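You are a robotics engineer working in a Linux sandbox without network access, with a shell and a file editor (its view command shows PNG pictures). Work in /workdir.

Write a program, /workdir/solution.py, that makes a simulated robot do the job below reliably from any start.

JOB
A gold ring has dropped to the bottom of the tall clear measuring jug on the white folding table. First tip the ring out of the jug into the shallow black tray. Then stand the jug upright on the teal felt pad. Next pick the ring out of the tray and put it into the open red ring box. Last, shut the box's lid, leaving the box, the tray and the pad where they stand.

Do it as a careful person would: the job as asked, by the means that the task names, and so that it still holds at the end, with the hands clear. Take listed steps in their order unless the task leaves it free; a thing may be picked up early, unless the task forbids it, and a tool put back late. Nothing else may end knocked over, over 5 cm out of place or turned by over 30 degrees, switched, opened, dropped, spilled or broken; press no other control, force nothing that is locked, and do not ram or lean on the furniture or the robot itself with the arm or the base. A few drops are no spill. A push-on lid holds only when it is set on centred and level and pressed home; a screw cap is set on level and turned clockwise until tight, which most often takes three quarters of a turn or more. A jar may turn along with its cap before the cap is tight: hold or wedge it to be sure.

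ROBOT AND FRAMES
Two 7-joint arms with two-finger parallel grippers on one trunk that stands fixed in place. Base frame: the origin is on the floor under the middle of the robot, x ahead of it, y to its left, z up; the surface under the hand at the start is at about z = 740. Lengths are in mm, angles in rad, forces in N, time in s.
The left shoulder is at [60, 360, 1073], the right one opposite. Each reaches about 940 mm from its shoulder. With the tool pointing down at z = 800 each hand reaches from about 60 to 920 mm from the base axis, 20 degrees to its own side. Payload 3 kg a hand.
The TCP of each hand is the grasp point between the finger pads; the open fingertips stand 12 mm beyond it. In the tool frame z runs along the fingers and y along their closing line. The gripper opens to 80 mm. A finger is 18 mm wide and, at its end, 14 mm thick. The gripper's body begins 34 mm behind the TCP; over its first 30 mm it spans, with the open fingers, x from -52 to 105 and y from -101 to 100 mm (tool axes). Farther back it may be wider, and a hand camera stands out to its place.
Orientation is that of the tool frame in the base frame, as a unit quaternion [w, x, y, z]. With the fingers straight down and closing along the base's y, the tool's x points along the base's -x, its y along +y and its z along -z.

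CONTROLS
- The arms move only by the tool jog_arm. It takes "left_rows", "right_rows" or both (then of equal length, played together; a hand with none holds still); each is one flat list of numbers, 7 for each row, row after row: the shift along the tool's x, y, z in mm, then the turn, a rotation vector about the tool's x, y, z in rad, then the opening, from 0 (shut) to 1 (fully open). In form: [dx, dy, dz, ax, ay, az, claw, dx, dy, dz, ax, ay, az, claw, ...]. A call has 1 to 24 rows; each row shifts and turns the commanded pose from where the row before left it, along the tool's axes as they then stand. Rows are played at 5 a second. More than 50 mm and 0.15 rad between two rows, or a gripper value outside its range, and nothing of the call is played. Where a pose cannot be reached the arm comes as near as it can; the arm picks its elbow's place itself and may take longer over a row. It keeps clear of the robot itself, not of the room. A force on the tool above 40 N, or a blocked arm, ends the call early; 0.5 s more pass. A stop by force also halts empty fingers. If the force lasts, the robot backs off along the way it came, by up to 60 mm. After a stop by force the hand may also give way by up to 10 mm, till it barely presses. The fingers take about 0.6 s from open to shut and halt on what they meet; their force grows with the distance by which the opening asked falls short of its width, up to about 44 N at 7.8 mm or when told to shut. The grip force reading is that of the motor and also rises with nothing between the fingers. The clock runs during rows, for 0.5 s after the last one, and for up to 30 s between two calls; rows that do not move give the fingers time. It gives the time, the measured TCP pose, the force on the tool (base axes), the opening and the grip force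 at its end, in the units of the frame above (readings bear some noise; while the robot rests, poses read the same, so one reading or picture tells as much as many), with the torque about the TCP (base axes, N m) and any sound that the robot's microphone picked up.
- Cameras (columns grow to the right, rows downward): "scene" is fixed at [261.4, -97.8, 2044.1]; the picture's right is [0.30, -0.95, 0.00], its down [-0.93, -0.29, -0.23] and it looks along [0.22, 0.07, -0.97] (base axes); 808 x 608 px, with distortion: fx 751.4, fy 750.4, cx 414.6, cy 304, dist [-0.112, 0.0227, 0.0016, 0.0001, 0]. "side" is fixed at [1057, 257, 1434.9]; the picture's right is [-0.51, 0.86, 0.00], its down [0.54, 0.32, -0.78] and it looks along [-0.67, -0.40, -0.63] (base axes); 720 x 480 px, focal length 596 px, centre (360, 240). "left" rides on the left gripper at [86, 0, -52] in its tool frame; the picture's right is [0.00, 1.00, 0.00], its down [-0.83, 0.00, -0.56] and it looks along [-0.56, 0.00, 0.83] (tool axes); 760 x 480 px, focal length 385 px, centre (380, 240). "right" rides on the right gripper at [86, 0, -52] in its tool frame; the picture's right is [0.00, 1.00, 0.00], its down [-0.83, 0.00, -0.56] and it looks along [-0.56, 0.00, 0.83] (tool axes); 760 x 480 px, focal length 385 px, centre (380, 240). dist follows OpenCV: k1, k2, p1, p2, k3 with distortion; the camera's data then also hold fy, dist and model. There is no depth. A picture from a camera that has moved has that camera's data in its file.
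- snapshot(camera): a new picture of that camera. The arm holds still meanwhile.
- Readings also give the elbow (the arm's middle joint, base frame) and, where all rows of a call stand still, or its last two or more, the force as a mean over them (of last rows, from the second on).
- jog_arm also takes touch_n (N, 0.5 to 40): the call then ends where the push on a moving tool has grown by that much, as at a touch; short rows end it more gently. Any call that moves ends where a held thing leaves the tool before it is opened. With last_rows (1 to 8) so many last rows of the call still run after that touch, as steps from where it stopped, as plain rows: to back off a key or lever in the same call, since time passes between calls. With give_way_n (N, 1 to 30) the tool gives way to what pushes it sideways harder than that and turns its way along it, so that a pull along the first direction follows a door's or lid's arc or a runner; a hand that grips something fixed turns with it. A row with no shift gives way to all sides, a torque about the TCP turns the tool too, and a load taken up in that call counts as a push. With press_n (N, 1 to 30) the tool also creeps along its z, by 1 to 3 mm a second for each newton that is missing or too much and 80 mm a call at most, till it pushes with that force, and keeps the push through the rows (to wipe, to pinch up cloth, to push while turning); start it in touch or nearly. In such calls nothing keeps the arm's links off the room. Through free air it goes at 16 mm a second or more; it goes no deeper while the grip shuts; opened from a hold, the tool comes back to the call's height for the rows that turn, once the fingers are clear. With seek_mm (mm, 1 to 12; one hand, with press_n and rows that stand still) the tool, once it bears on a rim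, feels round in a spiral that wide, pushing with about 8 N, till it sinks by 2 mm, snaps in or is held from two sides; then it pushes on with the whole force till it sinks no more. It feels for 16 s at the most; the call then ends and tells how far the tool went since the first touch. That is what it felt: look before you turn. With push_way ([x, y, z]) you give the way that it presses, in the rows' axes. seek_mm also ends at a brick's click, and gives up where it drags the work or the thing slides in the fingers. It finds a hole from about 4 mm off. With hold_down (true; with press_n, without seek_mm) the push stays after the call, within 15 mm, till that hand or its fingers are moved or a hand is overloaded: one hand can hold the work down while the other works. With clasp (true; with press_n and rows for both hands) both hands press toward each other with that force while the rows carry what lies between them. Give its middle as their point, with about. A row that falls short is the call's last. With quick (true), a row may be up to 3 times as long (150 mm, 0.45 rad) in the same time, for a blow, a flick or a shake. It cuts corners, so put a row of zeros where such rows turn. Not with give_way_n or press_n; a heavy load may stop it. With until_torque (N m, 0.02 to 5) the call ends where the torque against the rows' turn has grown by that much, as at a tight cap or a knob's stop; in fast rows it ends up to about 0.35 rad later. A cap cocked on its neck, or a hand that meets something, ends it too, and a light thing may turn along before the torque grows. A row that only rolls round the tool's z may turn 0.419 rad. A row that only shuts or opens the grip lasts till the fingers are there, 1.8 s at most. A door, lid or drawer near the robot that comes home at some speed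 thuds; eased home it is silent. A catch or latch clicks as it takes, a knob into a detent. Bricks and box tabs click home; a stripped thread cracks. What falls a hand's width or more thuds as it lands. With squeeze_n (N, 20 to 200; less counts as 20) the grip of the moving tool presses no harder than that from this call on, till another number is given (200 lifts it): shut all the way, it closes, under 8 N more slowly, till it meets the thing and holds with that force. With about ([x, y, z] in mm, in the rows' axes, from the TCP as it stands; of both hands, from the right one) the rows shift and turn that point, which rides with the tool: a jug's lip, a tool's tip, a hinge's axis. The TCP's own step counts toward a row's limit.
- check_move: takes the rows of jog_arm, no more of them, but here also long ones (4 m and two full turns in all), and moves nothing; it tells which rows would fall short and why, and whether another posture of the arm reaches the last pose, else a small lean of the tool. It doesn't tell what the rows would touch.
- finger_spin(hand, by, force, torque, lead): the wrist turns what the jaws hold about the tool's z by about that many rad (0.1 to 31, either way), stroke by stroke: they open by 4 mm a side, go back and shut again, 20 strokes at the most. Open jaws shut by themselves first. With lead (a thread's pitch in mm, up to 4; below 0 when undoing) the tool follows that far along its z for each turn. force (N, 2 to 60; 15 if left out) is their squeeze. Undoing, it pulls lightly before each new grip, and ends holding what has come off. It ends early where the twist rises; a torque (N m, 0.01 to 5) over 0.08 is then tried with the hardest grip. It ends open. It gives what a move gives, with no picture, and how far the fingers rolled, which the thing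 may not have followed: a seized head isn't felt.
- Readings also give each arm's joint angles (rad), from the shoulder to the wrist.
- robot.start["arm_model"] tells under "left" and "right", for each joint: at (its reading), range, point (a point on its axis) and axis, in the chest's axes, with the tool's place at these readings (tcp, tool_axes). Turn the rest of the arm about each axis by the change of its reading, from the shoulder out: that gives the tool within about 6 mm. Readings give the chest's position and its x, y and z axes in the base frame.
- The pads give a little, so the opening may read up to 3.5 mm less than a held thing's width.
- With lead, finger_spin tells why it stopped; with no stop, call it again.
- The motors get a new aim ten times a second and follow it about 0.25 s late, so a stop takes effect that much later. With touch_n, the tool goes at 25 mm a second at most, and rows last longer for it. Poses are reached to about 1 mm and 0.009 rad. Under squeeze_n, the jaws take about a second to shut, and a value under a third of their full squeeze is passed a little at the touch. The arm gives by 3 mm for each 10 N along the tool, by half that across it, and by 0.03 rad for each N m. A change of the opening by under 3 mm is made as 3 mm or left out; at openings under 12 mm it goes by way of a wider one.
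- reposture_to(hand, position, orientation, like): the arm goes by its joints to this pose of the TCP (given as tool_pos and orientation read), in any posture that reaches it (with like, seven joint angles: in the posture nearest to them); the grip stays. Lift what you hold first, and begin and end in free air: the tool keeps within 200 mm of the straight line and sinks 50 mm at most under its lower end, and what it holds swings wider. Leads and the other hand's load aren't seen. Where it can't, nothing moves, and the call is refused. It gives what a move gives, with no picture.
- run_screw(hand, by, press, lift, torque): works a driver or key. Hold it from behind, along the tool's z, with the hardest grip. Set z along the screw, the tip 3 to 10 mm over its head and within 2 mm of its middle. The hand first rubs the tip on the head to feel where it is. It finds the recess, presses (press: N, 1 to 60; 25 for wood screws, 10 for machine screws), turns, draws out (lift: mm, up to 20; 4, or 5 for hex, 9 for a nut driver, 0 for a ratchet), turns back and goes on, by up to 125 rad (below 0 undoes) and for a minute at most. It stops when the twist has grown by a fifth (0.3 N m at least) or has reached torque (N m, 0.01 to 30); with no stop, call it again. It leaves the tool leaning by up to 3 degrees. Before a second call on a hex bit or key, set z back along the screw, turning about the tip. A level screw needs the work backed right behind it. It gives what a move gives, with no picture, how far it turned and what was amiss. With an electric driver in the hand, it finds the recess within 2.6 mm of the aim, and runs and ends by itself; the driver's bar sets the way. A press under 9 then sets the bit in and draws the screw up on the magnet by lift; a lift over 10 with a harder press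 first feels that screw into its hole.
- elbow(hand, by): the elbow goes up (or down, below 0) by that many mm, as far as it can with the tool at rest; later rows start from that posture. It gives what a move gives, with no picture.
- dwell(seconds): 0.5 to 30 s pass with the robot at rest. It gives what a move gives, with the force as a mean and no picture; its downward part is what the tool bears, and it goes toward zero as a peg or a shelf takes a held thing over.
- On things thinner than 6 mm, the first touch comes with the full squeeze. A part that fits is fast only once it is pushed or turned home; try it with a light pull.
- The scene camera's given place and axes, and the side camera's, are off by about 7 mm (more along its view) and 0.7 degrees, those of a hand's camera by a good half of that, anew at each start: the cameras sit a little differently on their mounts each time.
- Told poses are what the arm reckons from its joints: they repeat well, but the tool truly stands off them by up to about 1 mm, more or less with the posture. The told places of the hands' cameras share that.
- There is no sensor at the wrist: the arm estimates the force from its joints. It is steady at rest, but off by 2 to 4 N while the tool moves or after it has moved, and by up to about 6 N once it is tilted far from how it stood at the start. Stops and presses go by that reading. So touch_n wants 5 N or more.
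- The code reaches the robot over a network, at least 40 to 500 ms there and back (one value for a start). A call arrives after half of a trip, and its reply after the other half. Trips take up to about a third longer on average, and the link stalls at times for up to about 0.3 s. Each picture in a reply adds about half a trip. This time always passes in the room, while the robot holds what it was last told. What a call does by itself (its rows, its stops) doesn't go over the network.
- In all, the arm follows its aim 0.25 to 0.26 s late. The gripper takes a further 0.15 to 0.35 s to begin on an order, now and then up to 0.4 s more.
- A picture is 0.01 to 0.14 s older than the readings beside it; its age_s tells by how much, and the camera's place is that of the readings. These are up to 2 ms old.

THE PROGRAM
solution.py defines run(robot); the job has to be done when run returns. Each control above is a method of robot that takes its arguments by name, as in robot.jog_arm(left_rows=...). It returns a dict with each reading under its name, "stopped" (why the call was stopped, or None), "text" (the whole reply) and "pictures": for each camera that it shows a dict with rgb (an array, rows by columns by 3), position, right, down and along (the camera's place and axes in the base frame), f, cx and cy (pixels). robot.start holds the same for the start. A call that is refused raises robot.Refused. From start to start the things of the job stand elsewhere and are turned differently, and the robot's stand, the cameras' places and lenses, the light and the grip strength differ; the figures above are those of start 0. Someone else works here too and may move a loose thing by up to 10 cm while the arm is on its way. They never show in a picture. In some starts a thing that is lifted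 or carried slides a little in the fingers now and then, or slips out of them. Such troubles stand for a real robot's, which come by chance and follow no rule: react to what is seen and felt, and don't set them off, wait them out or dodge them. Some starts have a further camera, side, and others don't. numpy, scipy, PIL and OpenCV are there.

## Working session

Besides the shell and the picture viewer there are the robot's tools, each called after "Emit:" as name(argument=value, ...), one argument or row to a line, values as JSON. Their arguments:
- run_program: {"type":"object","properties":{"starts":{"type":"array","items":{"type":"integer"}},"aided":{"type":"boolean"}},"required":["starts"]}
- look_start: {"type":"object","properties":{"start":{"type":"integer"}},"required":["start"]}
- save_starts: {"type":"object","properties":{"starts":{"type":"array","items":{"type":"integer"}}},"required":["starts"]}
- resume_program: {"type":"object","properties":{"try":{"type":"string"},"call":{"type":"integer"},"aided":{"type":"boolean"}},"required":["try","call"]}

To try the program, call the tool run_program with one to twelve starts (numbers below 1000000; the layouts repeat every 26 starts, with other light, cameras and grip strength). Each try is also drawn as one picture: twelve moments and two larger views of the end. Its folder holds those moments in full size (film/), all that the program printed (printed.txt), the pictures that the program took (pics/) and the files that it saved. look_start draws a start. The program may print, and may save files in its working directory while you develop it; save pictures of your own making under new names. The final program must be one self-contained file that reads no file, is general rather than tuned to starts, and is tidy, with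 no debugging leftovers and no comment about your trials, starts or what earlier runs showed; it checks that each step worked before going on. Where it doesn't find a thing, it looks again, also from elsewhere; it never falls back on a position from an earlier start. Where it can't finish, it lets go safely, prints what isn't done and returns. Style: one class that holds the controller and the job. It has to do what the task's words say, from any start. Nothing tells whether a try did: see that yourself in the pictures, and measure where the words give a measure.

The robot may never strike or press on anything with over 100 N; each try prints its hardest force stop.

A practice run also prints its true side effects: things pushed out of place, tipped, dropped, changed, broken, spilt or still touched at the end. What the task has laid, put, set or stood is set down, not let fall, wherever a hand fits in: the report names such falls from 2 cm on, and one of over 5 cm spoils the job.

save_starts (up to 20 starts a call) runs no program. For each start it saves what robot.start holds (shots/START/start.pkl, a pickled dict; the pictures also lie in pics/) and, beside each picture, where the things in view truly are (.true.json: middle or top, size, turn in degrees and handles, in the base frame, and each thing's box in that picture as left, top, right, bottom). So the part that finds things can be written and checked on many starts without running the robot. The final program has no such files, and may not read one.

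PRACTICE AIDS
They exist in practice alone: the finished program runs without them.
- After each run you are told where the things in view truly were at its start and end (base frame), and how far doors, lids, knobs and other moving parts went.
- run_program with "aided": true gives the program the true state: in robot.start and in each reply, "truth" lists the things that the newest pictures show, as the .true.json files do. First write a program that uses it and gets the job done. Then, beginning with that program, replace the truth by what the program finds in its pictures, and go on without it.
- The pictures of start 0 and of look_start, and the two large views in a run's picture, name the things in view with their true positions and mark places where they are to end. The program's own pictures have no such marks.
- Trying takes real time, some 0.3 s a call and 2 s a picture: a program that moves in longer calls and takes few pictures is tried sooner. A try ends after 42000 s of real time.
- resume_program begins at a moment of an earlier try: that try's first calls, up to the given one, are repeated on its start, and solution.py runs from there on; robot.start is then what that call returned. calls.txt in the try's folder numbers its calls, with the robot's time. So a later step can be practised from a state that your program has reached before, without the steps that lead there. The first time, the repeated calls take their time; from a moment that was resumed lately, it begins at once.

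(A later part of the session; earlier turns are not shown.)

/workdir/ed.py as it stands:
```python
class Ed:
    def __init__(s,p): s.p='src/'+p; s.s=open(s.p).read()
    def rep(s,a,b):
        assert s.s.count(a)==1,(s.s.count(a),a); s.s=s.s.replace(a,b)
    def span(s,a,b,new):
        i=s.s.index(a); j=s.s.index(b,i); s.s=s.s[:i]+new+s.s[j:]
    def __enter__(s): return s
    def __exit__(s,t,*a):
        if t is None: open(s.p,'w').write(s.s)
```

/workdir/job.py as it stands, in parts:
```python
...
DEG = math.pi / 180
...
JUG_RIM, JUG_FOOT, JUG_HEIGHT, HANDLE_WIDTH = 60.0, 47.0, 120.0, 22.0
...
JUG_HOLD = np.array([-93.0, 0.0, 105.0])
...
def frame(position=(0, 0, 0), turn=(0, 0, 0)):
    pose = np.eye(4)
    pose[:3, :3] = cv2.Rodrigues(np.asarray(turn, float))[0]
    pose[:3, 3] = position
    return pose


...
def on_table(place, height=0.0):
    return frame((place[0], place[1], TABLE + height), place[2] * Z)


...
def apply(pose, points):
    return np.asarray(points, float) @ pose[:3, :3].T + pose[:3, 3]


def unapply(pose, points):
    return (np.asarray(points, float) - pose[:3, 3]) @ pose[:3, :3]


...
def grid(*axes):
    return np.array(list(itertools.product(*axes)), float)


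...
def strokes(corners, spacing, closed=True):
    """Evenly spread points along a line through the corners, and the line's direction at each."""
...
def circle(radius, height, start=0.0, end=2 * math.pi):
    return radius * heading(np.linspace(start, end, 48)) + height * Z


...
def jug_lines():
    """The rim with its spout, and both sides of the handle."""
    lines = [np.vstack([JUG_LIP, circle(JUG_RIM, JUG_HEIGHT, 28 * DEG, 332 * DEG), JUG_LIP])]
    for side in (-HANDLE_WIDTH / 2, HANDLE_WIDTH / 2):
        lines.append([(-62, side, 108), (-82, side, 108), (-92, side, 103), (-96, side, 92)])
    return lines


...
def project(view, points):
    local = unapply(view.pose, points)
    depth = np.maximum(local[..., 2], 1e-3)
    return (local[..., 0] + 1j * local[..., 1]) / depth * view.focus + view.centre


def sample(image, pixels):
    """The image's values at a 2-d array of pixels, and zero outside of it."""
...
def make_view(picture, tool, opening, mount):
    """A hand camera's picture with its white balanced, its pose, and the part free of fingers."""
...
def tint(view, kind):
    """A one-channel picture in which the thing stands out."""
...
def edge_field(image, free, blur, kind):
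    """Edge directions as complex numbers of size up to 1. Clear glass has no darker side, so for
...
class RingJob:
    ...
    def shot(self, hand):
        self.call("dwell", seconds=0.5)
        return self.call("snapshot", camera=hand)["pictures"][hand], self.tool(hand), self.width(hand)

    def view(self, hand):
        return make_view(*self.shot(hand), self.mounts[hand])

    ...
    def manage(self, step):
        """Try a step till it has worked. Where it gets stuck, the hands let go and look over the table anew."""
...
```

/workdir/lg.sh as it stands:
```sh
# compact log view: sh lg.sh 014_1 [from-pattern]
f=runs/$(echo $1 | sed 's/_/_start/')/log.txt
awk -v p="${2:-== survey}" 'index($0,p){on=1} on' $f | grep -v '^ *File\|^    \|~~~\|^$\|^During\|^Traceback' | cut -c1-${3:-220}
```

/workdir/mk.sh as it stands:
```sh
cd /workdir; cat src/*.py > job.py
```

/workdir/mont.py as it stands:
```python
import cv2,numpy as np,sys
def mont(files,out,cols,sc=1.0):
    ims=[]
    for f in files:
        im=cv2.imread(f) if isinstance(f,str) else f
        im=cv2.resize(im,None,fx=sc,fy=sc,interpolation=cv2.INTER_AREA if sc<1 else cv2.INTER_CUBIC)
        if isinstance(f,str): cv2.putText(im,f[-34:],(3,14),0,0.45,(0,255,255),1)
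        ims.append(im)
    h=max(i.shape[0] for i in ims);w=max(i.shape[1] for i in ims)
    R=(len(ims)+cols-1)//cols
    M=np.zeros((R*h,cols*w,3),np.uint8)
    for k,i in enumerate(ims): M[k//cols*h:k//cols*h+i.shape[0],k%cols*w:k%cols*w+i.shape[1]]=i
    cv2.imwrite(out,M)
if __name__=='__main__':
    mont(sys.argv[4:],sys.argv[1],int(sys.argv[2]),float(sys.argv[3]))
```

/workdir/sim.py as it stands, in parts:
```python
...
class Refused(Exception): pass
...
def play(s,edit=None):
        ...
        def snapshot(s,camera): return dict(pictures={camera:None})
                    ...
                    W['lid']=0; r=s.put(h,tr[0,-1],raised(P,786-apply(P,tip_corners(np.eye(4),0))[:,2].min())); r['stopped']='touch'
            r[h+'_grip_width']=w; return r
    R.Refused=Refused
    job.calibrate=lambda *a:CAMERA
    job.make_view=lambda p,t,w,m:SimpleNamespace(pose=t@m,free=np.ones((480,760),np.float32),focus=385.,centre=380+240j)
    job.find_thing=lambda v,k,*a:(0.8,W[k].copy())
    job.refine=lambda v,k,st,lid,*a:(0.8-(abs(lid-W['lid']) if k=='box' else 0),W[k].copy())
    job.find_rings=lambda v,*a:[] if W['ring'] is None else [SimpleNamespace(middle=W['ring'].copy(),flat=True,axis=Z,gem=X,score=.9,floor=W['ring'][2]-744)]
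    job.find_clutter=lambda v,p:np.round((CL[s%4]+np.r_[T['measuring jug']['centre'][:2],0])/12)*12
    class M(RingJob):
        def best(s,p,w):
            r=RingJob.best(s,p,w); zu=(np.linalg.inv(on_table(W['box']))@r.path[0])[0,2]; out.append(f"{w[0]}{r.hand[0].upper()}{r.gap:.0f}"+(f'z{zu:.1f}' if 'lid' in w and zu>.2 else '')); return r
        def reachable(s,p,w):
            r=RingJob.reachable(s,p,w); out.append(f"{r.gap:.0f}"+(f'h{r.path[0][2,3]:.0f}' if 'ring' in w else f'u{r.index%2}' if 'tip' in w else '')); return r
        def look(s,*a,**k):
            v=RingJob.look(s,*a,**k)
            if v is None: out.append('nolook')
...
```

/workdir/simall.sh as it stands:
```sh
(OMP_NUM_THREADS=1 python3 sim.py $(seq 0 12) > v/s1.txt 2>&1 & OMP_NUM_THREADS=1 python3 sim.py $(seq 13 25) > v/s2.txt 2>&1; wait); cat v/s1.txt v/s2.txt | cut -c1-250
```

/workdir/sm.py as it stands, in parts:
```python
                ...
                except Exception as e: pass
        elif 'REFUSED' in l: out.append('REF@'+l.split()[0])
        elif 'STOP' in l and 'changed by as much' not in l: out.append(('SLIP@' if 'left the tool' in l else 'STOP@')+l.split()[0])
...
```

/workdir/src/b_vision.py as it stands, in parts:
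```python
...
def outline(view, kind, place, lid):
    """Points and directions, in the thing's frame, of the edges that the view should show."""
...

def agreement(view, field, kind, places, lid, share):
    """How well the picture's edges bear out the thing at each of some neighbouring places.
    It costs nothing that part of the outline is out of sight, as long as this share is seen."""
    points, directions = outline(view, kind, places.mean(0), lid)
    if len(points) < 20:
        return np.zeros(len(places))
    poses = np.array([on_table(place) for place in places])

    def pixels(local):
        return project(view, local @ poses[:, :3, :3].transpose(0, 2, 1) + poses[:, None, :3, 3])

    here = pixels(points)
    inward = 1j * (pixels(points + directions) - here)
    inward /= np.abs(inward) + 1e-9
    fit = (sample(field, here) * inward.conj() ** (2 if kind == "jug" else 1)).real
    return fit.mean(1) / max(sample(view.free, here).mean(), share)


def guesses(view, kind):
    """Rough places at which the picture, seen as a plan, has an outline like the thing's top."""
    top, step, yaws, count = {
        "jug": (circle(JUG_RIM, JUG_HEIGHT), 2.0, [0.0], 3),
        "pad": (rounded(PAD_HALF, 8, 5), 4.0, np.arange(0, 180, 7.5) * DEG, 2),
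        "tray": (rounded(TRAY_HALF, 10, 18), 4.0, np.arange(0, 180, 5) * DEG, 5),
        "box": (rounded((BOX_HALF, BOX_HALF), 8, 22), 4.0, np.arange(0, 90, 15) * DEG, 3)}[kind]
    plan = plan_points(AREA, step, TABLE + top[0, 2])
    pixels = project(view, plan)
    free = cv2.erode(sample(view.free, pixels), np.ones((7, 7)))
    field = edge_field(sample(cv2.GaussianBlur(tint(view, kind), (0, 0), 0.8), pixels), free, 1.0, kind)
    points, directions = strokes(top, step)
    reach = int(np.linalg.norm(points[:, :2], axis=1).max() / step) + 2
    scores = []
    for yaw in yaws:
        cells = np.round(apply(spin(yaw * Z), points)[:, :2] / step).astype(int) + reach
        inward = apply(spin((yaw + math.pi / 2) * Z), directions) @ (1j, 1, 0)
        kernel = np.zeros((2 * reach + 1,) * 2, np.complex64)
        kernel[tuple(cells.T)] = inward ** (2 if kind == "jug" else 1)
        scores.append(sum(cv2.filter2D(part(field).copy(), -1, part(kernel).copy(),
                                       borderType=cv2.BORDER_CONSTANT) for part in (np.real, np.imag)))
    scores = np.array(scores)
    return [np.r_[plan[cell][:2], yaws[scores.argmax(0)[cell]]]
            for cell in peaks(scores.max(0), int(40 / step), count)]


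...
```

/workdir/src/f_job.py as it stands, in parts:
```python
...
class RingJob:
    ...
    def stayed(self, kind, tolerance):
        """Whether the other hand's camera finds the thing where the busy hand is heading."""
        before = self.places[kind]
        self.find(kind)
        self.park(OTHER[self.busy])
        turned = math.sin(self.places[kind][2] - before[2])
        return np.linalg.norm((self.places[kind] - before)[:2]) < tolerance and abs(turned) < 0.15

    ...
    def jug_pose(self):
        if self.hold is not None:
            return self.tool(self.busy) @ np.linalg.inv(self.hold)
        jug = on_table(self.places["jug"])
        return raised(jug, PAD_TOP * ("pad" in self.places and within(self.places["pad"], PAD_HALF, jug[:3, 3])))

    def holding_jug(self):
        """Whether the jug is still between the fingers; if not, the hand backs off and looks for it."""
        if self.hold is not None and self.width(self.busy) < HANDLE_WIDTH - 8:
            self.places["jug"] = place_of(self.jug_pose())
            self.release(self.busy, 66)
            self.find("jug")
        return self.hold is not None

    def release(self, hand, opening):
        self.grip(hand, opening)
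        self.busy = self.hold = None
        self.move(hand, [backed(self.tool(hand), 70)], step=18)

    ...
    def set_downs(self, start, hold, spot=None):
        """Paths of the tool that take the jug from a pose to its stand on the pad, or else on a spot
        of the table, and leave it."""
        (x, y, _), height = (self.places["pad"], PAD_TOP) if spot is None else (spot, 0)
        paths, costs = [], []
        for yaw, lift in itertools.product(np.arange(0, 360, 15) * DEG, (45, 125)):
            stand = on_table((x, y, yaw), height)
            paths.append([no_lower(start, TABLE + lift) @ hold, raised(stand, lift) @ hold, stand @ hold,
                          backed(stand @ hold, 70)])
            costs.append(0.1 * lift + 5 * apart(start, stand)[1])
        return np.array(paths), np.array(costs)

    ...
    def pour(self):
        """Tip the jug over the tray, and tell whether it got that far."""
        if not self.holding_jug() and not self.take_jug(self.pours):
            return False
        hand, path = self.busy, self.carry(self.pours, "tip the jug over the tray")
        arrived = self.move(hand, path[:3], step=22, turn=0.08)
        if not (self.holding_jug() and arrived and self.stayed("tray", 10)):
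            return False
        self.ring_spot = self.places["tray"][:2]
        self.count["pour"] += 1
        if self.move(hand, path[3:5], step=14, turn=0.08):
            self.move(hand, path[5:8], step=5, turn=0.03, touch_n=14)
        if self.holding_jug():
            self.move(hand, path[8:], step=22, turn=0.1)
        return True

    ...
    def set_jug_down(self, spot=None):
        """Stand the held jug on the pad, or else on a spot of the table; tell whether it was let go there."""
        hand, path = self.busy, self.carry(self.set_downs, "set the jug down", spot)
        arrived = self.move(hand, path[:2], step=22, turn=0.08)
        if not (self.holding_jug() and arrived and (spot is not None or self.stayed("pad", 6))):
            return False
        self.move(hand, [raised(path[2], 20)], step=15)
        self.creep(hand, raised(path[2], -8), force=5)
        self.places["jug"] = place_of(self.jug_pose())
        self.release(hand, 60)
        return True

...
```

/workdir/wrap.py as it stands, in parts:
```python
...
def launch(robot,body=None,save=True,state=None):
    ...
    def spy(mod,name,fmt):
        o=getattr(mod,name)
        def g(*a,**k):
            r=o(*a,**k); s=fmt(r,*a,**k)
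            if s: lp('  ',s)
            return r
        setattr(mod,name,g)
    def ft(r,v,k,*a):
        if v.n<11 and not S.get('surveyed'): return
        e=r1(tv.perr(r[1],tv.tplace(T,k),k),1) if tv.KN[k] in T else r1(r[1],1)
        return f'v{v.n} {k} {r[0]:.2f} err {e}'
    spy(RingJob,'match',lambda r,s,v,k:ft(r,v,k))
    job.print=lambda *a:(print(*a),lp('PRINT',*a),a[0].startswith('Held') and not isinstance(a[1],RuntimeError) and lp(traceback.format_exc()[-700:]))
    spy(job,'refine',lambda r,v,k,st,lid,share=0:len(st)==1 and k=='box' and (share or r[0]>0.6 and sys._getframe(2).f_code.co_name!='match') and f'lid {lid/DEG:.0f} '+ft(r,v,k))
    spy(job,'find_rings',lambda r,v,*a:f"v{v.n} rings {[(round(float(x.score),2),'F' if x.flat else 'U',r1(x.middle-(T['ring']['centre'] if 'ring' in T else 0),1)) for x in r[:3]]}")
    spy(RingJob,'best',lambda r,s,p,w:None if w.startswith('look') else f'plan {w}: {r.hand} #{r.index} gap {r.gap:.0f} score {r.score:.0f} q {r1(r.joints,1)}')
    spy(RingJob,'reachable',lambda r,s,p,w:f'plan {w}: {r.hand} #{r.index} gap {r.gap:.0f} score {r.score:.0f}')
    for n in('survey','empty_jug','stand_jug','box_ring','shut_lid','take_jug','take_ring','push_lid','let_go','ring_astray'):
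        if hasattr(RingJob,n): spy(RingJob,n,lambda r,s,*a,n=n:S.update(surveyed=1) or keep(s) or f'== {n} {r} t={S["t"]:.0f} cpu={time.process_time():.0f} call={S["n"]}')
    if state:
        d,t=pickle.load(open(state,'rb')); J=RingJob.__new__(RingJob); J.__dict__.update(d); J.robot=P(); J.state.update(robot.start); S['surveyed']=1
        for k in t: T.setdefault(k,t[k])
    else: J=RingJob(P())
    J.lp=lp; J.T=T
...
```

```bash
cd /workdir && sh lg.sh 026_105 "== survey" 200 | sed -n 1,48p; sh lg.sh 026_109 "== stand_jug" 170 | sed -n 1,30p
```

```text
   == survey True t=35 cpu=15 call=31
   plan take the jug: right #73 gap 38 score 67 q [0.1, 0.7, 0.3, 1.7, 0.9, 0.7, 1.2]
32 53s jog r [645.8, -200.1, 1247.7] w 66.0 Fz 0.3
33 56s rep r [681.9, -11.7, 894.0] w 66.0 Fz 2.1
34 59s rep l [680.6, 217.2, 1078.7] w 80.0 Fz 1.7
   v11 jug 0.60 err [2.4, -0.2, -1.0]
37 65s rep l [380.3, 560.0, 1150.1] w 80.0 Fz 0.0
38 69s jog r [680.4, 36.2, 845.0] w 66.0 Fz 2.4
39 71s jog r [680.7, 36.1, 845.4] w 21.9 Fz 2.2
   == take_jug True t=71 cpu=19 call=39
   plan tip the jug over the tray: right #69 gap 34 score 64
41 77s jog r [632.2, -187.0, 909.4] w 21.9 Fz 0.0 jug[599, -127, 848, -52, 20] ring[593, -117, 789, -51, 20]
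42 82s jog r [620.0, -193.7, 956.5] w 21.9 Fz -1.0 jug[604, -206, 866, 56, 51] ring[620, -203, 795, 65, 51]
43 84s jog r [618.6, -194.0, 962.8] w 21.9 Fz -1.2 jug[613, -209, 871, 74, 52] ring[635, -203, 802, 84, 52]
44 89s rep l [301.3, -93.4, 1060.4] w 80.0 Fz -2.4 ring[633, -203, 802, 80, 52]
45 91s jog l [366.1, -217.2, 918.8] w 80.0 Fz -3.6 ring[632, -202, 802, 78, 52]
   v12 tray 0.76 err [1.8, 0.6, 0.4]
48 95s jog l [300.3, -92.3, 1060.9] w 80.0 Fz -4.8 ring[631, -203, 801, 74, 52]
49 100s rep l [380.3, 559.9, 1149.6] w 80.0 Fz 1.8 jug[614, -206, 868, 74, 54] ring[632, -196, 798, 72, 54]
50 102s jog r [590.2, -296.1, 932.7] w 21.9 Fz 5.4 jug[604, -243, 850, -104, 96] ring[620, -203, 796, -84, 163]
51 107s jog r [566.7, -382.9, 898.7] w 21.9 Fz 4.9 jug[588, -300, 849, -104, 121] tray[584, -331, 752, -44, 0] ring[575, -319, 747, -48, 175]
52 110s jog r [618.0, -194.5, 962.3] w 21.9 Fz -1.9 jug[611, -218, 866, 74, 47]
53 116s rep l [306.7, -138.6, 1060.4] w 80.0 Fz -2.1
54 118s jog l [365.3, -254.0, 930.8] w 80.0 Fz -3.4
   v13 tray 0.75 err [4.6, -2.4, 0.4]
   v13 rings [(0.96, 'U', [-5.0, -3.1, 8.6])]
   == empty_jug True t=119 cpu=22 call=56
57 122s jog l [306.8, -138.6, 1060.6] w 80.0 Fz -3.3
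58 128s rep l [380.1, 560.2, 1149.6] w 80.0 Fz -0.5
   plan set the jug down: right #46 gap 50 score 66
60 134s jog r [452.6, 122.5, 896.3] w 21.9 Fz -0.4 jug[520, 103, 823, 164, 19]
61 138s rep l [625.9, 304.3, 946.1] w 80.0 Fz -0.9
   v14 pad 0.67 err [2.6, -0.8, -0.2]
64 143s rep l [380.4, 560.5, 1149.9] w 80.0 Fz 0.6
65 144s jog r [454.1, 121.7, 871.4] w 21.9 Fz 0.9 jug[533, 100, 813, 165, 7]
66 146s jog r [454.3, 122.5, 856.6] w 21.9 Fz -1.5 jug[538, 99, 806, 165, 0] STOP stopped in row 6 (right hand): the force on the tool changed by as much as was asked; the 
67 147s jog r [453.5, 122.8, 855.8] w 21.9 Fz -0.3 STOP stopped in row 2 (right hand): the force on the tool changed by as much as was asked; the 
68 149s jog r [454.3, 122.5, 855.9] w 59.8 Fz -0.5
69 150s jog r [406.5, 135.4, 905.1] w 59.8 Fz -1.1
70 153s rep r [469.2, 142.5, 1078.8] w 59.8 Fz -0.9
   v15 jug 0.70 err [3.1, 1.7, -0.3]
   v15 pad 0.65 err [1.2, 2.2, 0.0]
   == stand_jug True t=154 cpu=24 call=72
73 157s rep r [588.3, -241.7, 1028.6] w 59.8 Fz -0.5
   v16 tray 0.77 err [3.0, 1.8, 0.4]
   v16 rings [(0.89, 'F', [-0.7, -1.4, 1.0])]
   plan pick up the ring: right #130 gap 27 score 95 q [0.1, 0.4, 0.0, 2.3, 0.0, 0.4, -0.6]
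76 166s jog r [588.3, -241.0, 1028.7] w 41.9 Fz -0.5
   == stand_jug True t=187 cpu=32 call=84
85 190s rep l [374.2, -255.9, 1028.4] w 80.1 Fz -0.4
   v18 tray 0.79 err [2.2, 0.0, -0.4]
   v18 rings [(0.92, 'F', [0.0, -4.2, 0.0])]
   plan pick up the ring: right #155 gap 27 score 118 q [0.2, 0.2, 0.0, 2.7, -0.0, 0.3, -0.1]
88 205s jog r [380.3, -559.5, 1149.8] w 41.7 Fz 1.1
89 209s rep l [379.7, 560.3, 1149.6] w 80.1 Fz 1.5
90 213s rep r [457.5, -262.1, 813.2] w 41.7 Fz 1.2
   v19 rings [(0.9, 'F', [-4.4, -3.2, 0.0])]
93 215s jog r [452.5, -262.2, 784.0] w 41.7 Fz 2.3
94 218s jog r [452.9, -261.3, 758.7] w 41.7 Fz 1.9
95 220s jog r [452.8, -260.9, 758.8] w 19.9 Fz 1.7
96 221s jog r [452.3, -261.9, 796.4] w 19.6 Fz -1.3 ring[456, -259, 786, 142, 0]
   == take_ring True t=221 cpu=45 call=96
   plan bring the ring to the box: right #45 gap 21 score 49 q [0.2, 0.4, 0.0, 2.3, 0.1, 0.0, -0.1]
   plan bring the ring to the box: right #0 gap 21 score 48
98 239s jog r [625.8, -225.8, 831.1] w 19.6 Fz 1.2 ring[633, -222, 820, 136, 19]
   lid 100 v20 box 0.81 err [-1.2, 0.0, -1.0]
101 242s jog r [649.0, -219.3, 802.4] w 14.8 Fz 1.9 ring[661, -213, 756, 115, 0] STOP stopped in row 4 (right hand): the held thing left the tool; the commanded pose is n
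103 246s jog r [625.0, -226.4, 830.6] w 0.0 Fz 0.1
104 251s rep r [622.1, -285.4, 988.5] w 0.0 Fz -2.2
   v21 box 0.84 err [-1.2, -0.4, -0.5]
   v21 rings [(0.92, 'F', [-3.9, -1.6, 0.0])]
   == box_ring True t=252 cpu=62 call=106
   plan shut the lid: right #13 gap 10 score 25 q [0.4, 0.6, -0.1, 1.7, -0.4, 0.9, 0.3]
107 260s jog r [622.1, -285.4, 988.5] w 0.0 Fz -2.3
108 264s rep r [661.8, -216.4, 990.5] w 0.0 Fz -1.0
109 265s jog r [709.2, -204.8, 892.1] w 0.0 Fz 0.7
   lid 100 v22 box 0.79 err [-0.4, 0.4, -0.5]
112 268s jog r [709.3, -205.1, 857.1] w 0.0 Fz 0.4
```

```bash
cd /workdir
cat > solution.py <<'E'
import sys; sys.path.insert(0,'/workdir')
import wrap,job,pickle
from job import *
def body(J):
    n=[0]
    def snap():
        if J.hold is not None:
            pic,tool,w=J.shot(J.busy); r=J.robot.snapshot(camera='scene')
            pickle.dump(dict(pic={k:pic[k] for k in('rgb','f','cx','cy')},tool=tool,w=w,mount=J.mounts[J.busy],hold=J.hold,truth=dict(J.T)),open(f'h{n[0]}.pkl','wb')); n[0]+=1
    m=J.move
    def move(*a,**k):
        r=m(*a,**k); snap(); return r
    J.move=move
    c=J.carry
    def carry(*a): snap(); return c(*a)
    J.carry=carry
    for s in(J.survey,J.empty_jug,J.stand_jug): J.manage(s)
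def run(robot): wrap.launch(robot,body)
E
```

```text
(no output)
```

Emit:
run_program(
  starts=[105,43,6,11],
  aided=true,
)

```text
start 105: the program ran to its end; ended at 182 s after 114 calls; force stops 0; side effects: none; picture: runs/027_start105/film.png
truly, at the start (base frame, mm): measuring jug middle [680.0, 115.0, 800.0], turned -90.0 degrees; parts tray middle [583.0, -333.0, 752.0], turned -43.0 degrees; felt sleeve middle [545.0, 100.0, 743.0], turned -90.0 degrees; ring middle [677.0, 130.0, 748.0], turned -90.0 degrees; ring box middle [762.0, -54.0, 754.0], turned 156.0 degrees; ring box lid middle [744.0, -95.0, 798.0], turned to 100.0 degrees (shut 0.0, open 100.0)
truly, at the end (base frame, mm): measuring jug middle [537.0, 99.0, 806.0], turned 165.0 degrees; parts tray middle [583.0, -333.0, 752.0], turned -43.0 degrees; felt sleeve middle [545.0, 100.0, 743.0], turned -90.0 degrees; ring middle [567.0, -342.0, 747.0], turned -107.0 degrees; ring box middle [762.0, -54.0, 754.0], turned 156.0 degrees; ring box lid middle [744.0, -95.0, 798.0], turned to 100.0 degrees (shut 0.0, open 100.0)
truly, parts that move: ring box lid turns from 0 (shut) to 100 (open) degrees: 100 at the start, 100 to 100 on the way, 100 at the end; powder compact lid turns from 0 (shut) to 115 (open) degrees: -0 at the start, -0 to -0 on the way, -0 at the end; tall chest top right drawer slides from 0 (shut) to 281 (open) mm: 0 at the start, 0 to 0 on the way, 0 at the end

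start 43: the program ran to its end; ended at 171 s after 100 calls; force stops 0; side effects: none; picture: runs/027_start43/film.png
truly, at the start (base frame, mm): measuring jug middle [630.0, 65.0, 800.0], turned -90.0 degrees; parts tray middle [556.0, -303.0, 752.0], turned -89.0 degrees; felt sleeve middle [495.0, 50.0, 743.0], turned -90.0 degrees; ring middle [627.0, 80.0, 748.0], turned -90.0 degrees; ring box middle [716.0, -160.0, 754.0], turned 3.0 degrees; ring box lid middle [713.0, -115.0, 798.0], turned to 100.0 degrees (shut 0.0, open 100.0); open wax tin middle [820.0, 115.0, 747.0], turned -90.0 degrees
truly, at the end (base frame, mm): measuring jug middle [491.0, 36.0, 806.0], turned -90.0 degrees; parts tray middle [556.0, -303.0, 752.0], turned -89.0 degrees; felt sleeve middle [495.0, 50.0, 743.0], turned -90.0 degrees; ring middle [543.0, -318.0, 748.0], turned -124.0 degrees; ring box middle [716.0, -160.0, 754.0], turned 3.0 degrees; ring box lid middle [713.0, -115.0, 798.0], turned to 100.0 degrees (shut 0.0, open 100.0)
truly, parts that move: ring box lid turns from 0 (shut) to 100 (open) degrees: 100 at the start, 100 to 100 on the way, 100 at the end; powder compact lid turns from 0 (shut) to 115 (open) degrees: -0 at the start, -0 to -0 on the way, -0 at the end; tall chest top right drawer slides from 0 (shut) to 281 (open) mm: 0 at the start, 0 to 0 on the way, 0 at the end; tall chest second right drawer slides from 0 (shut) to 281 (open) mm: 0 at the start, 0 to 0 on the way, 0 at the end

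start 6: the program ran to its end; ended at 193 s after 98 calls; force stops 0; side effects: none; picture: runs/027_start6/film.png
truly, at the start (base frame, mm): measuring jug middle [630.0, 165.0, 800.0], turned -90.0 degrees; parts tray middle [624.0, -36.0, 752.0], turned 172.0 degrees; felt sleeve middle [495.0, 150.0, 743.0], turned -90.0 degrees; ring middle [627.0, 180.0, 748.0], turned -90.0 degrees; ring box middle [811.0, 109.0, 754.0], turned -169.0 degrees; ring box lid middle [819.0, 64.0, 798.0], turned to 100.0 degrees (shut 0.0, open 100.0); suede bag middle [906.0, -91.0, 879.0], turned -150.0 degrees; round bag middle [880.0, -236.0, 829.0], turned -80.0 degrees; polishing cloth middle [755.0, -363.0, 741.0], its own corners [[683.0, -163.0, 741.0], [700.0, -560.0, 742.0], [818.0, -561.0, 741.0], [801.0, -164.0, 741.0]], 100% lying open
truly, at the end (base frame, mm): measuring jug middle [498.0, 137.0, 806.0], turned -75.0 degrees; parts tray middle [624.0, -36.0, 752.0], turned 172.0 degrees; felt sleeve middle [495.0, 150.0, 743.0], turned -90.0 degrees; ring middle [606.0, 5.0, 748.0], turned -147.0 degrees; ring box middle [811.0, 109.0, 754.0], turned -169.0 degrees; ring box lid middle [819.0, 64.0, 798.0], turned to 100.0 degrees (shut 0.0, open 100.0)
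truly, parts that move: ring box lid turns from 0 (shut) to 100 (open) degrees: 100 at the start, 100 to 100 on the way, 100 at the end; powder compact lid turns from 0 (shut) to 115 (open) degrees: -0 at the start, -0 to -0 on the way, -0 at the end

start 11: the program ran to its end; ended at 159 s after 96 calls; force stops 0; side effects: none; picture: runs/027_start11/film.png
truly, at the start (base frame, mm): measuring jug middle [680.0, 115.0, 800.0], turned -90.0 degrees; parts tray middle [590.0, -212.0, 752.0], turned 129.0 degrees; felt sleeve middle [545.0, 57.0, 743.0], turned -4.0 degrees; ring middle [677.0, 130.0, 748.0], turned -90.0 degrees; ring box middle [773.0, -160.0, 754.0], turned 75.0 degrees; ring box lid middle [729.0, -149.0, 798.0], turned to 100.0 degrees (shut 0.0, open 100.0); open wax tin middle [870.0, 165.0, 747.0], turned -90.0 degrees; foundation bottle cap middle [950.0, 5.0, 828.0], turned -90.0 degrees
truly, at the end (base frame, mm): measuring jug middle [543.0, 42.0, 806.0], turned -90.0 degrees; parts tray middle [590.0, -212.0, 752.0], turned 129.0 degrees; felt sleeve middle [545.0, 57.0, 743.0], turned -4.0 degrees; ring middle [580.0, -201.0, 748.0], turned -33.0 degrees; ring box middle [773.0, -160.0, 754.0], turned 75.0 degrees; ring box lid middle [729.0, -149.0, 798.0], turned to 100.0 degrees (shut 0.0, open 100.0)
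truly, parts that move: ring box lid turns from 0 (shut) to 100 (open) degrees: 100 at the start, 100 to 100 on the way, 100 at the end; powder compact lid turns from 0 (shut) to 115 (open) degrees: -0 at the start, -0 to -0 on the way, -0 at the end
```

```bash
cd /workdir && cat > hs.py <<'E'
import glob,pickle,sys,cv2,numpy as np
from job import *
from mont import mont
def load(f):
    d=pickle.load(open(f,'rb')); v=make_view(d['pic'],d['tool'],d['w'],d['mount']); return d,v
def sag(d):
    j=d['tool']@np.linalg.inv(d['hold']); t=d['truth']['measuring jug']
    return (t.get('tilt') or 0)-math.acos(np.clip(j[2,2],-1,1))/DEG, math.acos(np.clip(j[2,2],-1,1))/DEG, unapply(j,t['centre'])-(-15,0,60)
if __name__=='__main__':
    ims=[]
    for r in sorted(glob.glob('runs/027_*')):
        fs=sorted(glob.glob(r+'/h*.pkl'),key=lambda f:int(f.split('/h')[-1][:-4]))
        print(r,[(round(sag(d)[1]),round(sag(d)[0])) for d in (pickle.load(open(f,'rb')) for f in fs)])
        for f in (fs[0],fs[1],fs[-3]):
            d,v=load(f); im=d['pic']['rgb'][...,::-1].copy(); j=d['tool']@np.linalg.inv(d['hold'])
            for l in jug_lines()+[circle(JUG_FOOT,0)]:
                for p in project(v,apply(j,strokes(l,6,False)[0])):
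                    if abs(p)<3000: cv2.circle(im,(round(p.real),round(p.imag)),1,(0,0,255),-1)
            cv2.putText(im,f'{f[9:]} sag {sag(d)[0]:.0f}',(3,24),0,0.8,(0,255,255),2); ims.append(im)
    mont(ims,'v/a.png',3,0.66)
E
python3 hs.py
```

```text
runs/027_start105 [(0, 0), (45, 1), (45, 1), (45, 1), (88, 1), (120, -3), (45, -3), (45, -3), (45, -3), (45, -3), (0, 2), (0, 2), (0, 3), (0, 3)]
runs/027_start11 [(0, 0), (45, 0), (88, 0), (120, 0), (45, 0), (45, 0), (0, 0), (0, 0), (0, 0), (0, 0)]
runs/027_start43 [(0, 0), (45, 7), (88, 7), (120, 7), (45, 7), (45, 7), (0, 7), (0, 7), (0, 3), (0, 0), (0, 0)]
runs/027_start6 [(0, 0), (45, 0), (88, 0), (120, 0), (45, 0), (45, 0), (0, 0), (0, 0), (0, 0), (0, 0)]
```

View /workdir/v/a.png

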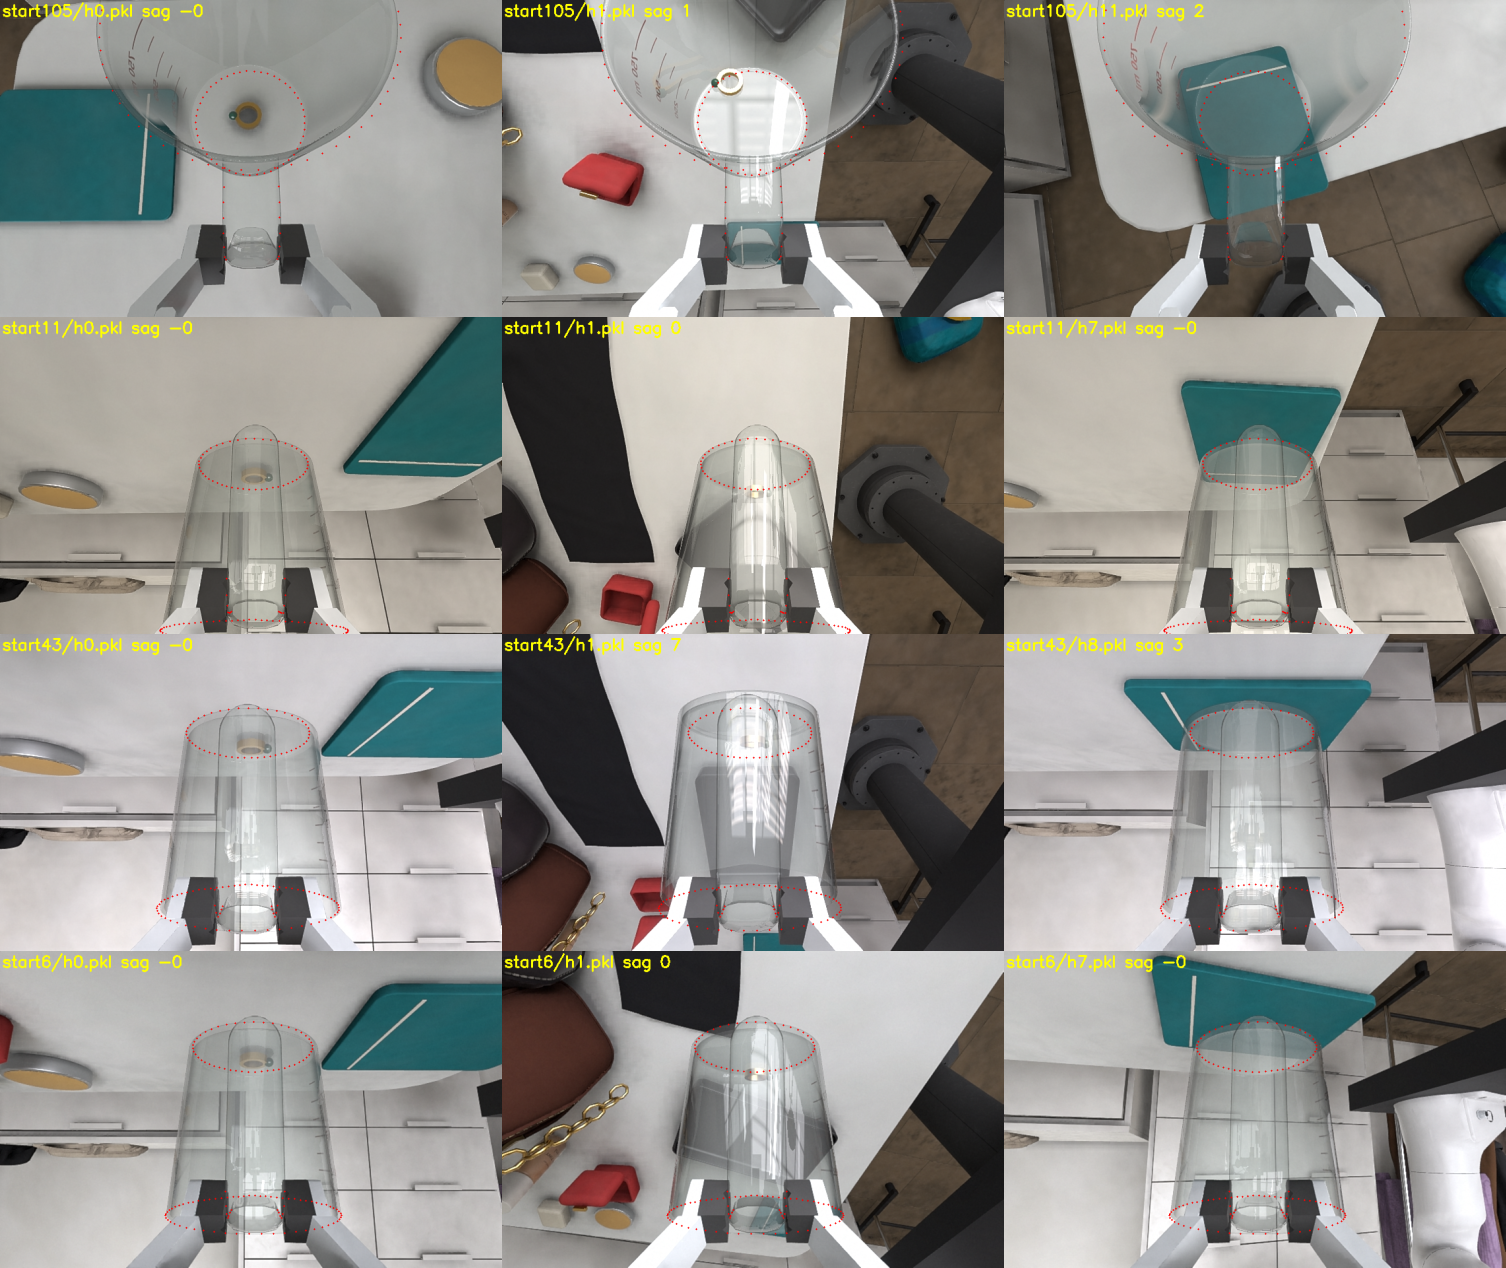

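```bash
cd /workdir && cat > hs2.py <<'E'
from hs import *
def slid(view,tool,hold,lines,blur):
    field=edge_field(tint(view,'jug'),view.free,blur,'jug')
    points,directions=[np.vstack(p) for p in zip(*[strokes(l,2,False) for l in lines])]
    A=np.arange(-30,30.1,0.5); best=np.full(len(A),-9.)
    for dx,dy,dz in grid([-2,0,2],[-1,0,1],[0]):
        poses=np.array([tool@np.linalg.inv(hold)@frame(JUG_HOLD,a*DEG*Y)@frame(-JUG_HOLD+(dx,dy,dz)) for a in A])
        px=lambda l:project(view,l@poses[:,:3,:3].transpose(0,2,1)+poses[:,None,:3,3])
        here=px(points); inward=1j*(px(points+0.1*directions)-here); inward/=np.abs(inward)+1e-9
        fit=(sample(field,here)*inward.conj()**2).real
        best=np.maximum(best,fit.sum(1)/np.maximum(sample(view.free,here).sum(1),0.5*len(points)))
    i=best.argmax(); return A[i],best[i],best[np.abs(A-A[i])>4].max()
for name,lines,blur in(('foot',[circle(46.5,0.5)],1.2),('both',[circle(46.5,0.5),circle(JUG_RIM,119)],1.5)):
  print(name)
  for r in sorted(glob.glob('runs/027_*')):
    fs=sorted(glob.glob(r+'/h*.pkl'),key=lambda f:int(f.split('/h')[-1][:-4])); out=[]
    for f in fs:
        d,v=load(f); a,s,s2=slid(v,d['tool'],d['hold'],lines,blur); out.append(f'{sag(d)[0]:.0f}:{a:.0f}({s*100:.0f}/{s2*100:.0f})')
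    print(*out)
E
python3 hs2.py
```

```text
foot
-0:-2(36/22) 1:-2(50/28) 1:-2(49/28) 1:-2(48/30) 1:-2(37/26) -3:-4(47/25) -3:-6(73/44) -3:-6(73/44) -3:-6(72/42) -3:-6(72/43) 2:-5(48/29) 2:-6(52/39) 3:-6(57/37) 3:-5(56/30)
-0:-2(26/17) 0:-1(27/7) 0:-2(29/12) 0:-2(42/23) -0:-2(28/3) -0:-2(28/4) -0:-2(43/24) -0:-2(38/25) -0:-2(56/31) -0:-2(58/33)
-0:-1(33/12) 7:5(34/13) 7:6(40/19) 7:6(41/21) 7:5(41/15) 7:5(40/14) 7:4(53/21) 7:5(62/49) 3:2(51/35) -0:-1(48/31) -0:-1(57/31)
-0:-1(33/12) 0:-1(36/9) -0:-2(29/19) -0:-1(59/19) 0:-1(39/8) 0:-1(39/11) -0:-1(38/24) -0:-1(45/41) -0:-1(59/33) -0:-2(57/33)
both
-0:-2(44/34) 1:1(57/26) 1:2(57/29) 1:2(57/29) 1:-0(41/25) -3:-4(46/32) -3:-4(70/37) -3:-4(70/37) -3:-4(68/36) -3:-4(68/36) 2:-2(49/22) 2:-4(52/35) 3:-4(58/29) 3:-4(55/29)
-0:-2(27/10) 0:-0(25/6) 0:-2(34/11) 0:-2(43/19) -0:-1(26/2) -0:-1(26/1) -0:-2(48/31) -0:0(43/23) -0:-2(55/23) -0:-2(61/23)
-0:-1(28/13) 7:5(29/6) 7:6(36/19) 7:6(37/18) 7:4(31/10) 7:4(32/10) 7:4(36/24) 7:5(45/30) 3:2(43/19) -0:-1(40/19) -0:-1(46/22)
-0:-1(26/17) 0:-1(36/8) -0:-2(26/20) -0:-1(52/14) 0:-1(40/7) 0:-1(41/7) -0:-2(32/19) -0:-1(42/26) -0:-1(52/24) -0:-1(51/26)
```

```bash
cd /workdir && cat > p1.py <<'E'
from ed import Ed
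with Ed('b_vision.py') as e:
    e.span('def agreement(','def guesses','''def edge_fit(view, field, kind, poses, points, directions, share):
    """How well the picture's edges bear out an outline at each of some poses.
    It costs nothing that part of the outline is out of sight, as long as this share is seen."""
    def pixels(local):
        return project(view, local @ poses[:, :3, :3].transpose(0, 2, 1) + poses[:, None, :3, 3])

    here = pixels(points)
    inward = 1j * (pixels(points + directions) - here)
    inward /= np.abs(inward) + 1e-9
    fit = (sample(field, here) * inward.conj() ** (2 if kind == "jug" else 1)).real
    return fit.mean(1) / np.maximum(sample(view.free, here).mean(1), share)


def agreement(view, field, kind, places, lid, share):
    """How well the picture's edges bear out the thing at each of some neighbouring places."""
    points, directions = outline(view, kind, places.mean(0), lid)
    if len(points) < 20:
        return np.zeros(len(places))
    return edge_fit(view, field, kind, np.array([on_table(place) for place in places]), points, directions, share)


def jug_slide(view, jug):
    """The turn about the grip, in the jug's frame, that the holding hand's camera clearly shows, if any."""
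    lines = [strokes(circle(*size), 2, False) for size in ((JUG_FOOT - 1.5, 1), (JUG_RIM, JUG_HEIGHT - 1))]
    options = grid(np.arange(-35, 35.1, 0.5) * DEG, (-2, 0, 2), (-1, 0, 1))
    poses = np.array([jug @ frame(JUG_HOLD, angle * Y) @ frame((x, y, 0) - JUG_HOLD) for angle, x, y in options])
    field = edge_field(tint(view, "jug"), view.free, 1.5, "jug")
    scores = edge_fit(view, field, "jug", poses, *(np.vstack(part) for part in zip(*lines)), 0.5)
    angle = options[scores.argmax(), 0]
    if abs(angle) > 4 * DEG and scores.max() > scores[np.abs(options[:, 0] - angle) > 4 * DEG].max() + 0.08:
        return frame(JUG_HOLD, angle * Y) @ frame(-JUG_HOLD)
    return None


''')
with Ed('f_job.py') as e:
    e.rep('''    def release(self, hand, opening):''','''    def hold_kept(self):
        """Whether the jug still sits in the fingers as noted; if it has turned in them, that is noted."""
        if not self.holding_jug():
            return False
        slide = jug_slide(self.view(self.busy), self.jug_pose())
        if slide is not None:
            self.hold = np.linalg.inv(slide) @ self.hold
        return slide is None

    def release(self, hand, opening):''')
    e.rep('if not (self.holding_jug() and arrived and self.stayed("tray", 10)):','if not (self.hold_kept() and arrived and self.stayed("tray", 10)):')
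    e.rep('if not (self.holding_jug() and arrived and (spot is not None','if not (self.hold_kept() and arrived and (spot is not None')
    e.rep('''        for yaw, lift in itertools.product(np.arange(0, 360, 15) * DEG, (45, 125)):
            stand''','''        for yaw, lift in itertools.product(np.arange(0, 360, 15) * DEG, (55, 125)):
            stand''')
E
python3 p1.py && sh mk.sh && cat > hs3.py <<'E'
from hs import *
for r in sorted(glob.glob('runs/027_*')):
    fs=sorted(glob.glob(r+'/h*.pkl'),key=lambda f:int(f.split('/h')[-1][:-4])); out=[]
    for f in fs:
        d,v=load(f); j=d['tool']@np.linalg.inv(d['hold']); o=[]
        for off in(0,-15,12):
            s=jug_slide(v,j@frame(JUG_HOLD,off*DEG*Y)@frame(-JUG_HOLD)); o.append('-' if s is None else f'{math.atan2(s[0,2],s[0,0])/DEG+off:.0f}')
        out.append(f'{sag(d)[0]:.0f}:'+','.join(o))
    print(*out)
E
python3 hs3.py; python3 cal4.py
```

```text
-0:-,-,- 1:-,-0,-0 1:-,-0,-0 1:-,-0,-0 1:-,-0,-0 -3:-4,-4,-4 -3:-,-3,-4 -3:-,-3,-3 -3:-,-3,-3 -3:-,-3,-3 2:-,-2,-2 2:-,-4,-4 3:-,-3,-3 3:-,-3,-3
-0:-,-0,-0 0:-,-1,-1 0:-,-2,-1 0:-,-2,-1 -0:-,-1,-1 -0:-,-1,-1 -0:-,-,- -0:-,2,2 -0:-,-2,-2 -0:-,-2,-2
-0:-,-2,-1 7:5,5,5 7:6,6,6 7:7,7,7 7:5,5,5 7:5,5,5 7:-,4,4 7:6,6,6 3:-,2,2 -0:-,-0,-0 -0:-,-1,-1
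-0:-,-0,-0 0:-,-1,-1 -0:-,-0,0 -0:-,-2,-1 0:-,-1,-1 0:-,-1,-1 -0:-,-1,-1 -0:-,-0,-0 -0:-,-1,-1 -0:-,-0,-0
100 mean [2.6251848  2.87311256] max [6.82493577 9.80815987]
022_start104 5 [-3.3  1.7  9.9] [ 8.  -5.5  0.7] [2.8 4.6]
022_start106 2 [ 0.4 -0.5  6.9] [ 0.6 -0.4  4.8] [3.7 1.5]
022_start109 5 [-5.6  1.  13.6] [ 4.2  7.8 -6.1] [6.8 1.7]
026_start105 2 [  5.4   1.1 -10.3] [ 2.6  2.9 -9.2] [4.9 6.8]
026_start106 2 [ 3.7 -2.4  1.7] [ 0.4 -0.5  7. ] [1.8 6.2]
026_start109 2 [1.2 1.3 8.9] [-0.4 -2.3 -7. ] [2.2 9.8]
027_start105 2 [  5.4   1.1 -10.3] [ 2.6  2.9 -9.2] [4.7 6.7]
027_start11 2 [ 6.7 -1.9  1.5] [ 1.7 -0.3 -2.2] [1.9 8.1]
027_start6 2 [ 0.  -1.5 -3.5] [-1.6  1.9  3.6] [1.2 4.9]
```

```bash
cd /workdir && sed -i 's/    job.find_clutter=/    job.jug_slide=lambda *a:None\n    job.find_clutter=/' sim.py && sh simall.sh | awk '{printf "%s | ", $0}' | cut -c1-1500; echo; python3 - <<'E'
s=open('wrap.py').read()
s=s.replace("    spy(RingJob,'best'","    spy(job,'jug_slide',lambda r,v,j:r is not None and f'v{v.n} SLID {math.atan2(r[0,2],r[0,0])/DEG:.0f}')\n    spy(RingJob,'best'",1)
open('wrap.py','w').write(s)
s=open('sm.py').read()
s=s.replace("        elif 'REFUSED' in l","        elif 'SLID' in l: out.append('slid'+l.split()[-1])\n        elif 'REFUSED' in l",1)
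open('sm.py','w').write(s)
E
cp job.py solution.py
```

```text
0 tR39 41u1 45 pR27 bR31 31h797 sR23 sR35 | 1 tR37 34u1 50 pR27 bR9 9h867 sR50 sR49 | 2 tR39 41u1 50 pR27 bR13 14h797 sR33 sR32 | 3 tR27 30u1 50 pR27 bR21 21h797 sL50 sR50 | 4 tR39 41u1 45 pR27 bR31 31h797 sR46z0.2 sL36z0.2 | 5 tR39 41u1 45 pR27 bR31 31h797 sR8 sR35 | 6 tR35 35u1 45 pL18 bL31 21h797 sL37 sL42z0.2 | 7 tR39 43u1 45 pL27 bL21 21h797 sR28 sR38 | 8 tR35 36u1 45 pL17 bL31 31h797 sL39z0.5 sL37z0.3 | 9 tR27 30u1 41 pR27 bR12 12h797 sR40 sR50 | 10 tR32 35u1 50 pL11 bL10 10h867 sL45 sL39 | 11 tR43 42u1 50 pR27 bR4 4h867 sR32 sR32 | 12 tR36 39u1 50 pL27 bL31 21h797 sR43 sR37 | 13 tR39 43u1 45 pR27 bR31 31h797 sL50 sL37z0.2 | 14 tR36 35u1 45 pL27 bL4 4h797 sL35 sL28 | 15 tR31 34u1 45 pL27 bL13 14h797 sL48 sL37 | 16 tR35 35u1 45 pL27 bL1 0h867 sL41 sL32 | 17 tR29 29u1 45 pR27 bR17 17h797 sR33 sR34 | 18 tR35 35u1 45 pL27 bL31 28h797 sR15 sL33 | 19 tR37 39u1 29 pR27 bR9 15h797 sR50 sR50 | 20 tR35 38u1 50 pL11 bL17 sL50 sL49 | 21 tR37 36u1 45 pR25 bR17 17h867 sL34 sL36 | 22 tR38 38u1 45 pL27 bL21 17h797 sL31 sR35 | 23 tR39 37u1 45 pL27 bL31 31h797 sL50 sL44 | 24 tR39 42u1 45 pL19 bL26 14h797 sR50 sR50 | 25 tR38 37u1 45 pR27 bR31 30h797 sR18 sR37 | 
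```

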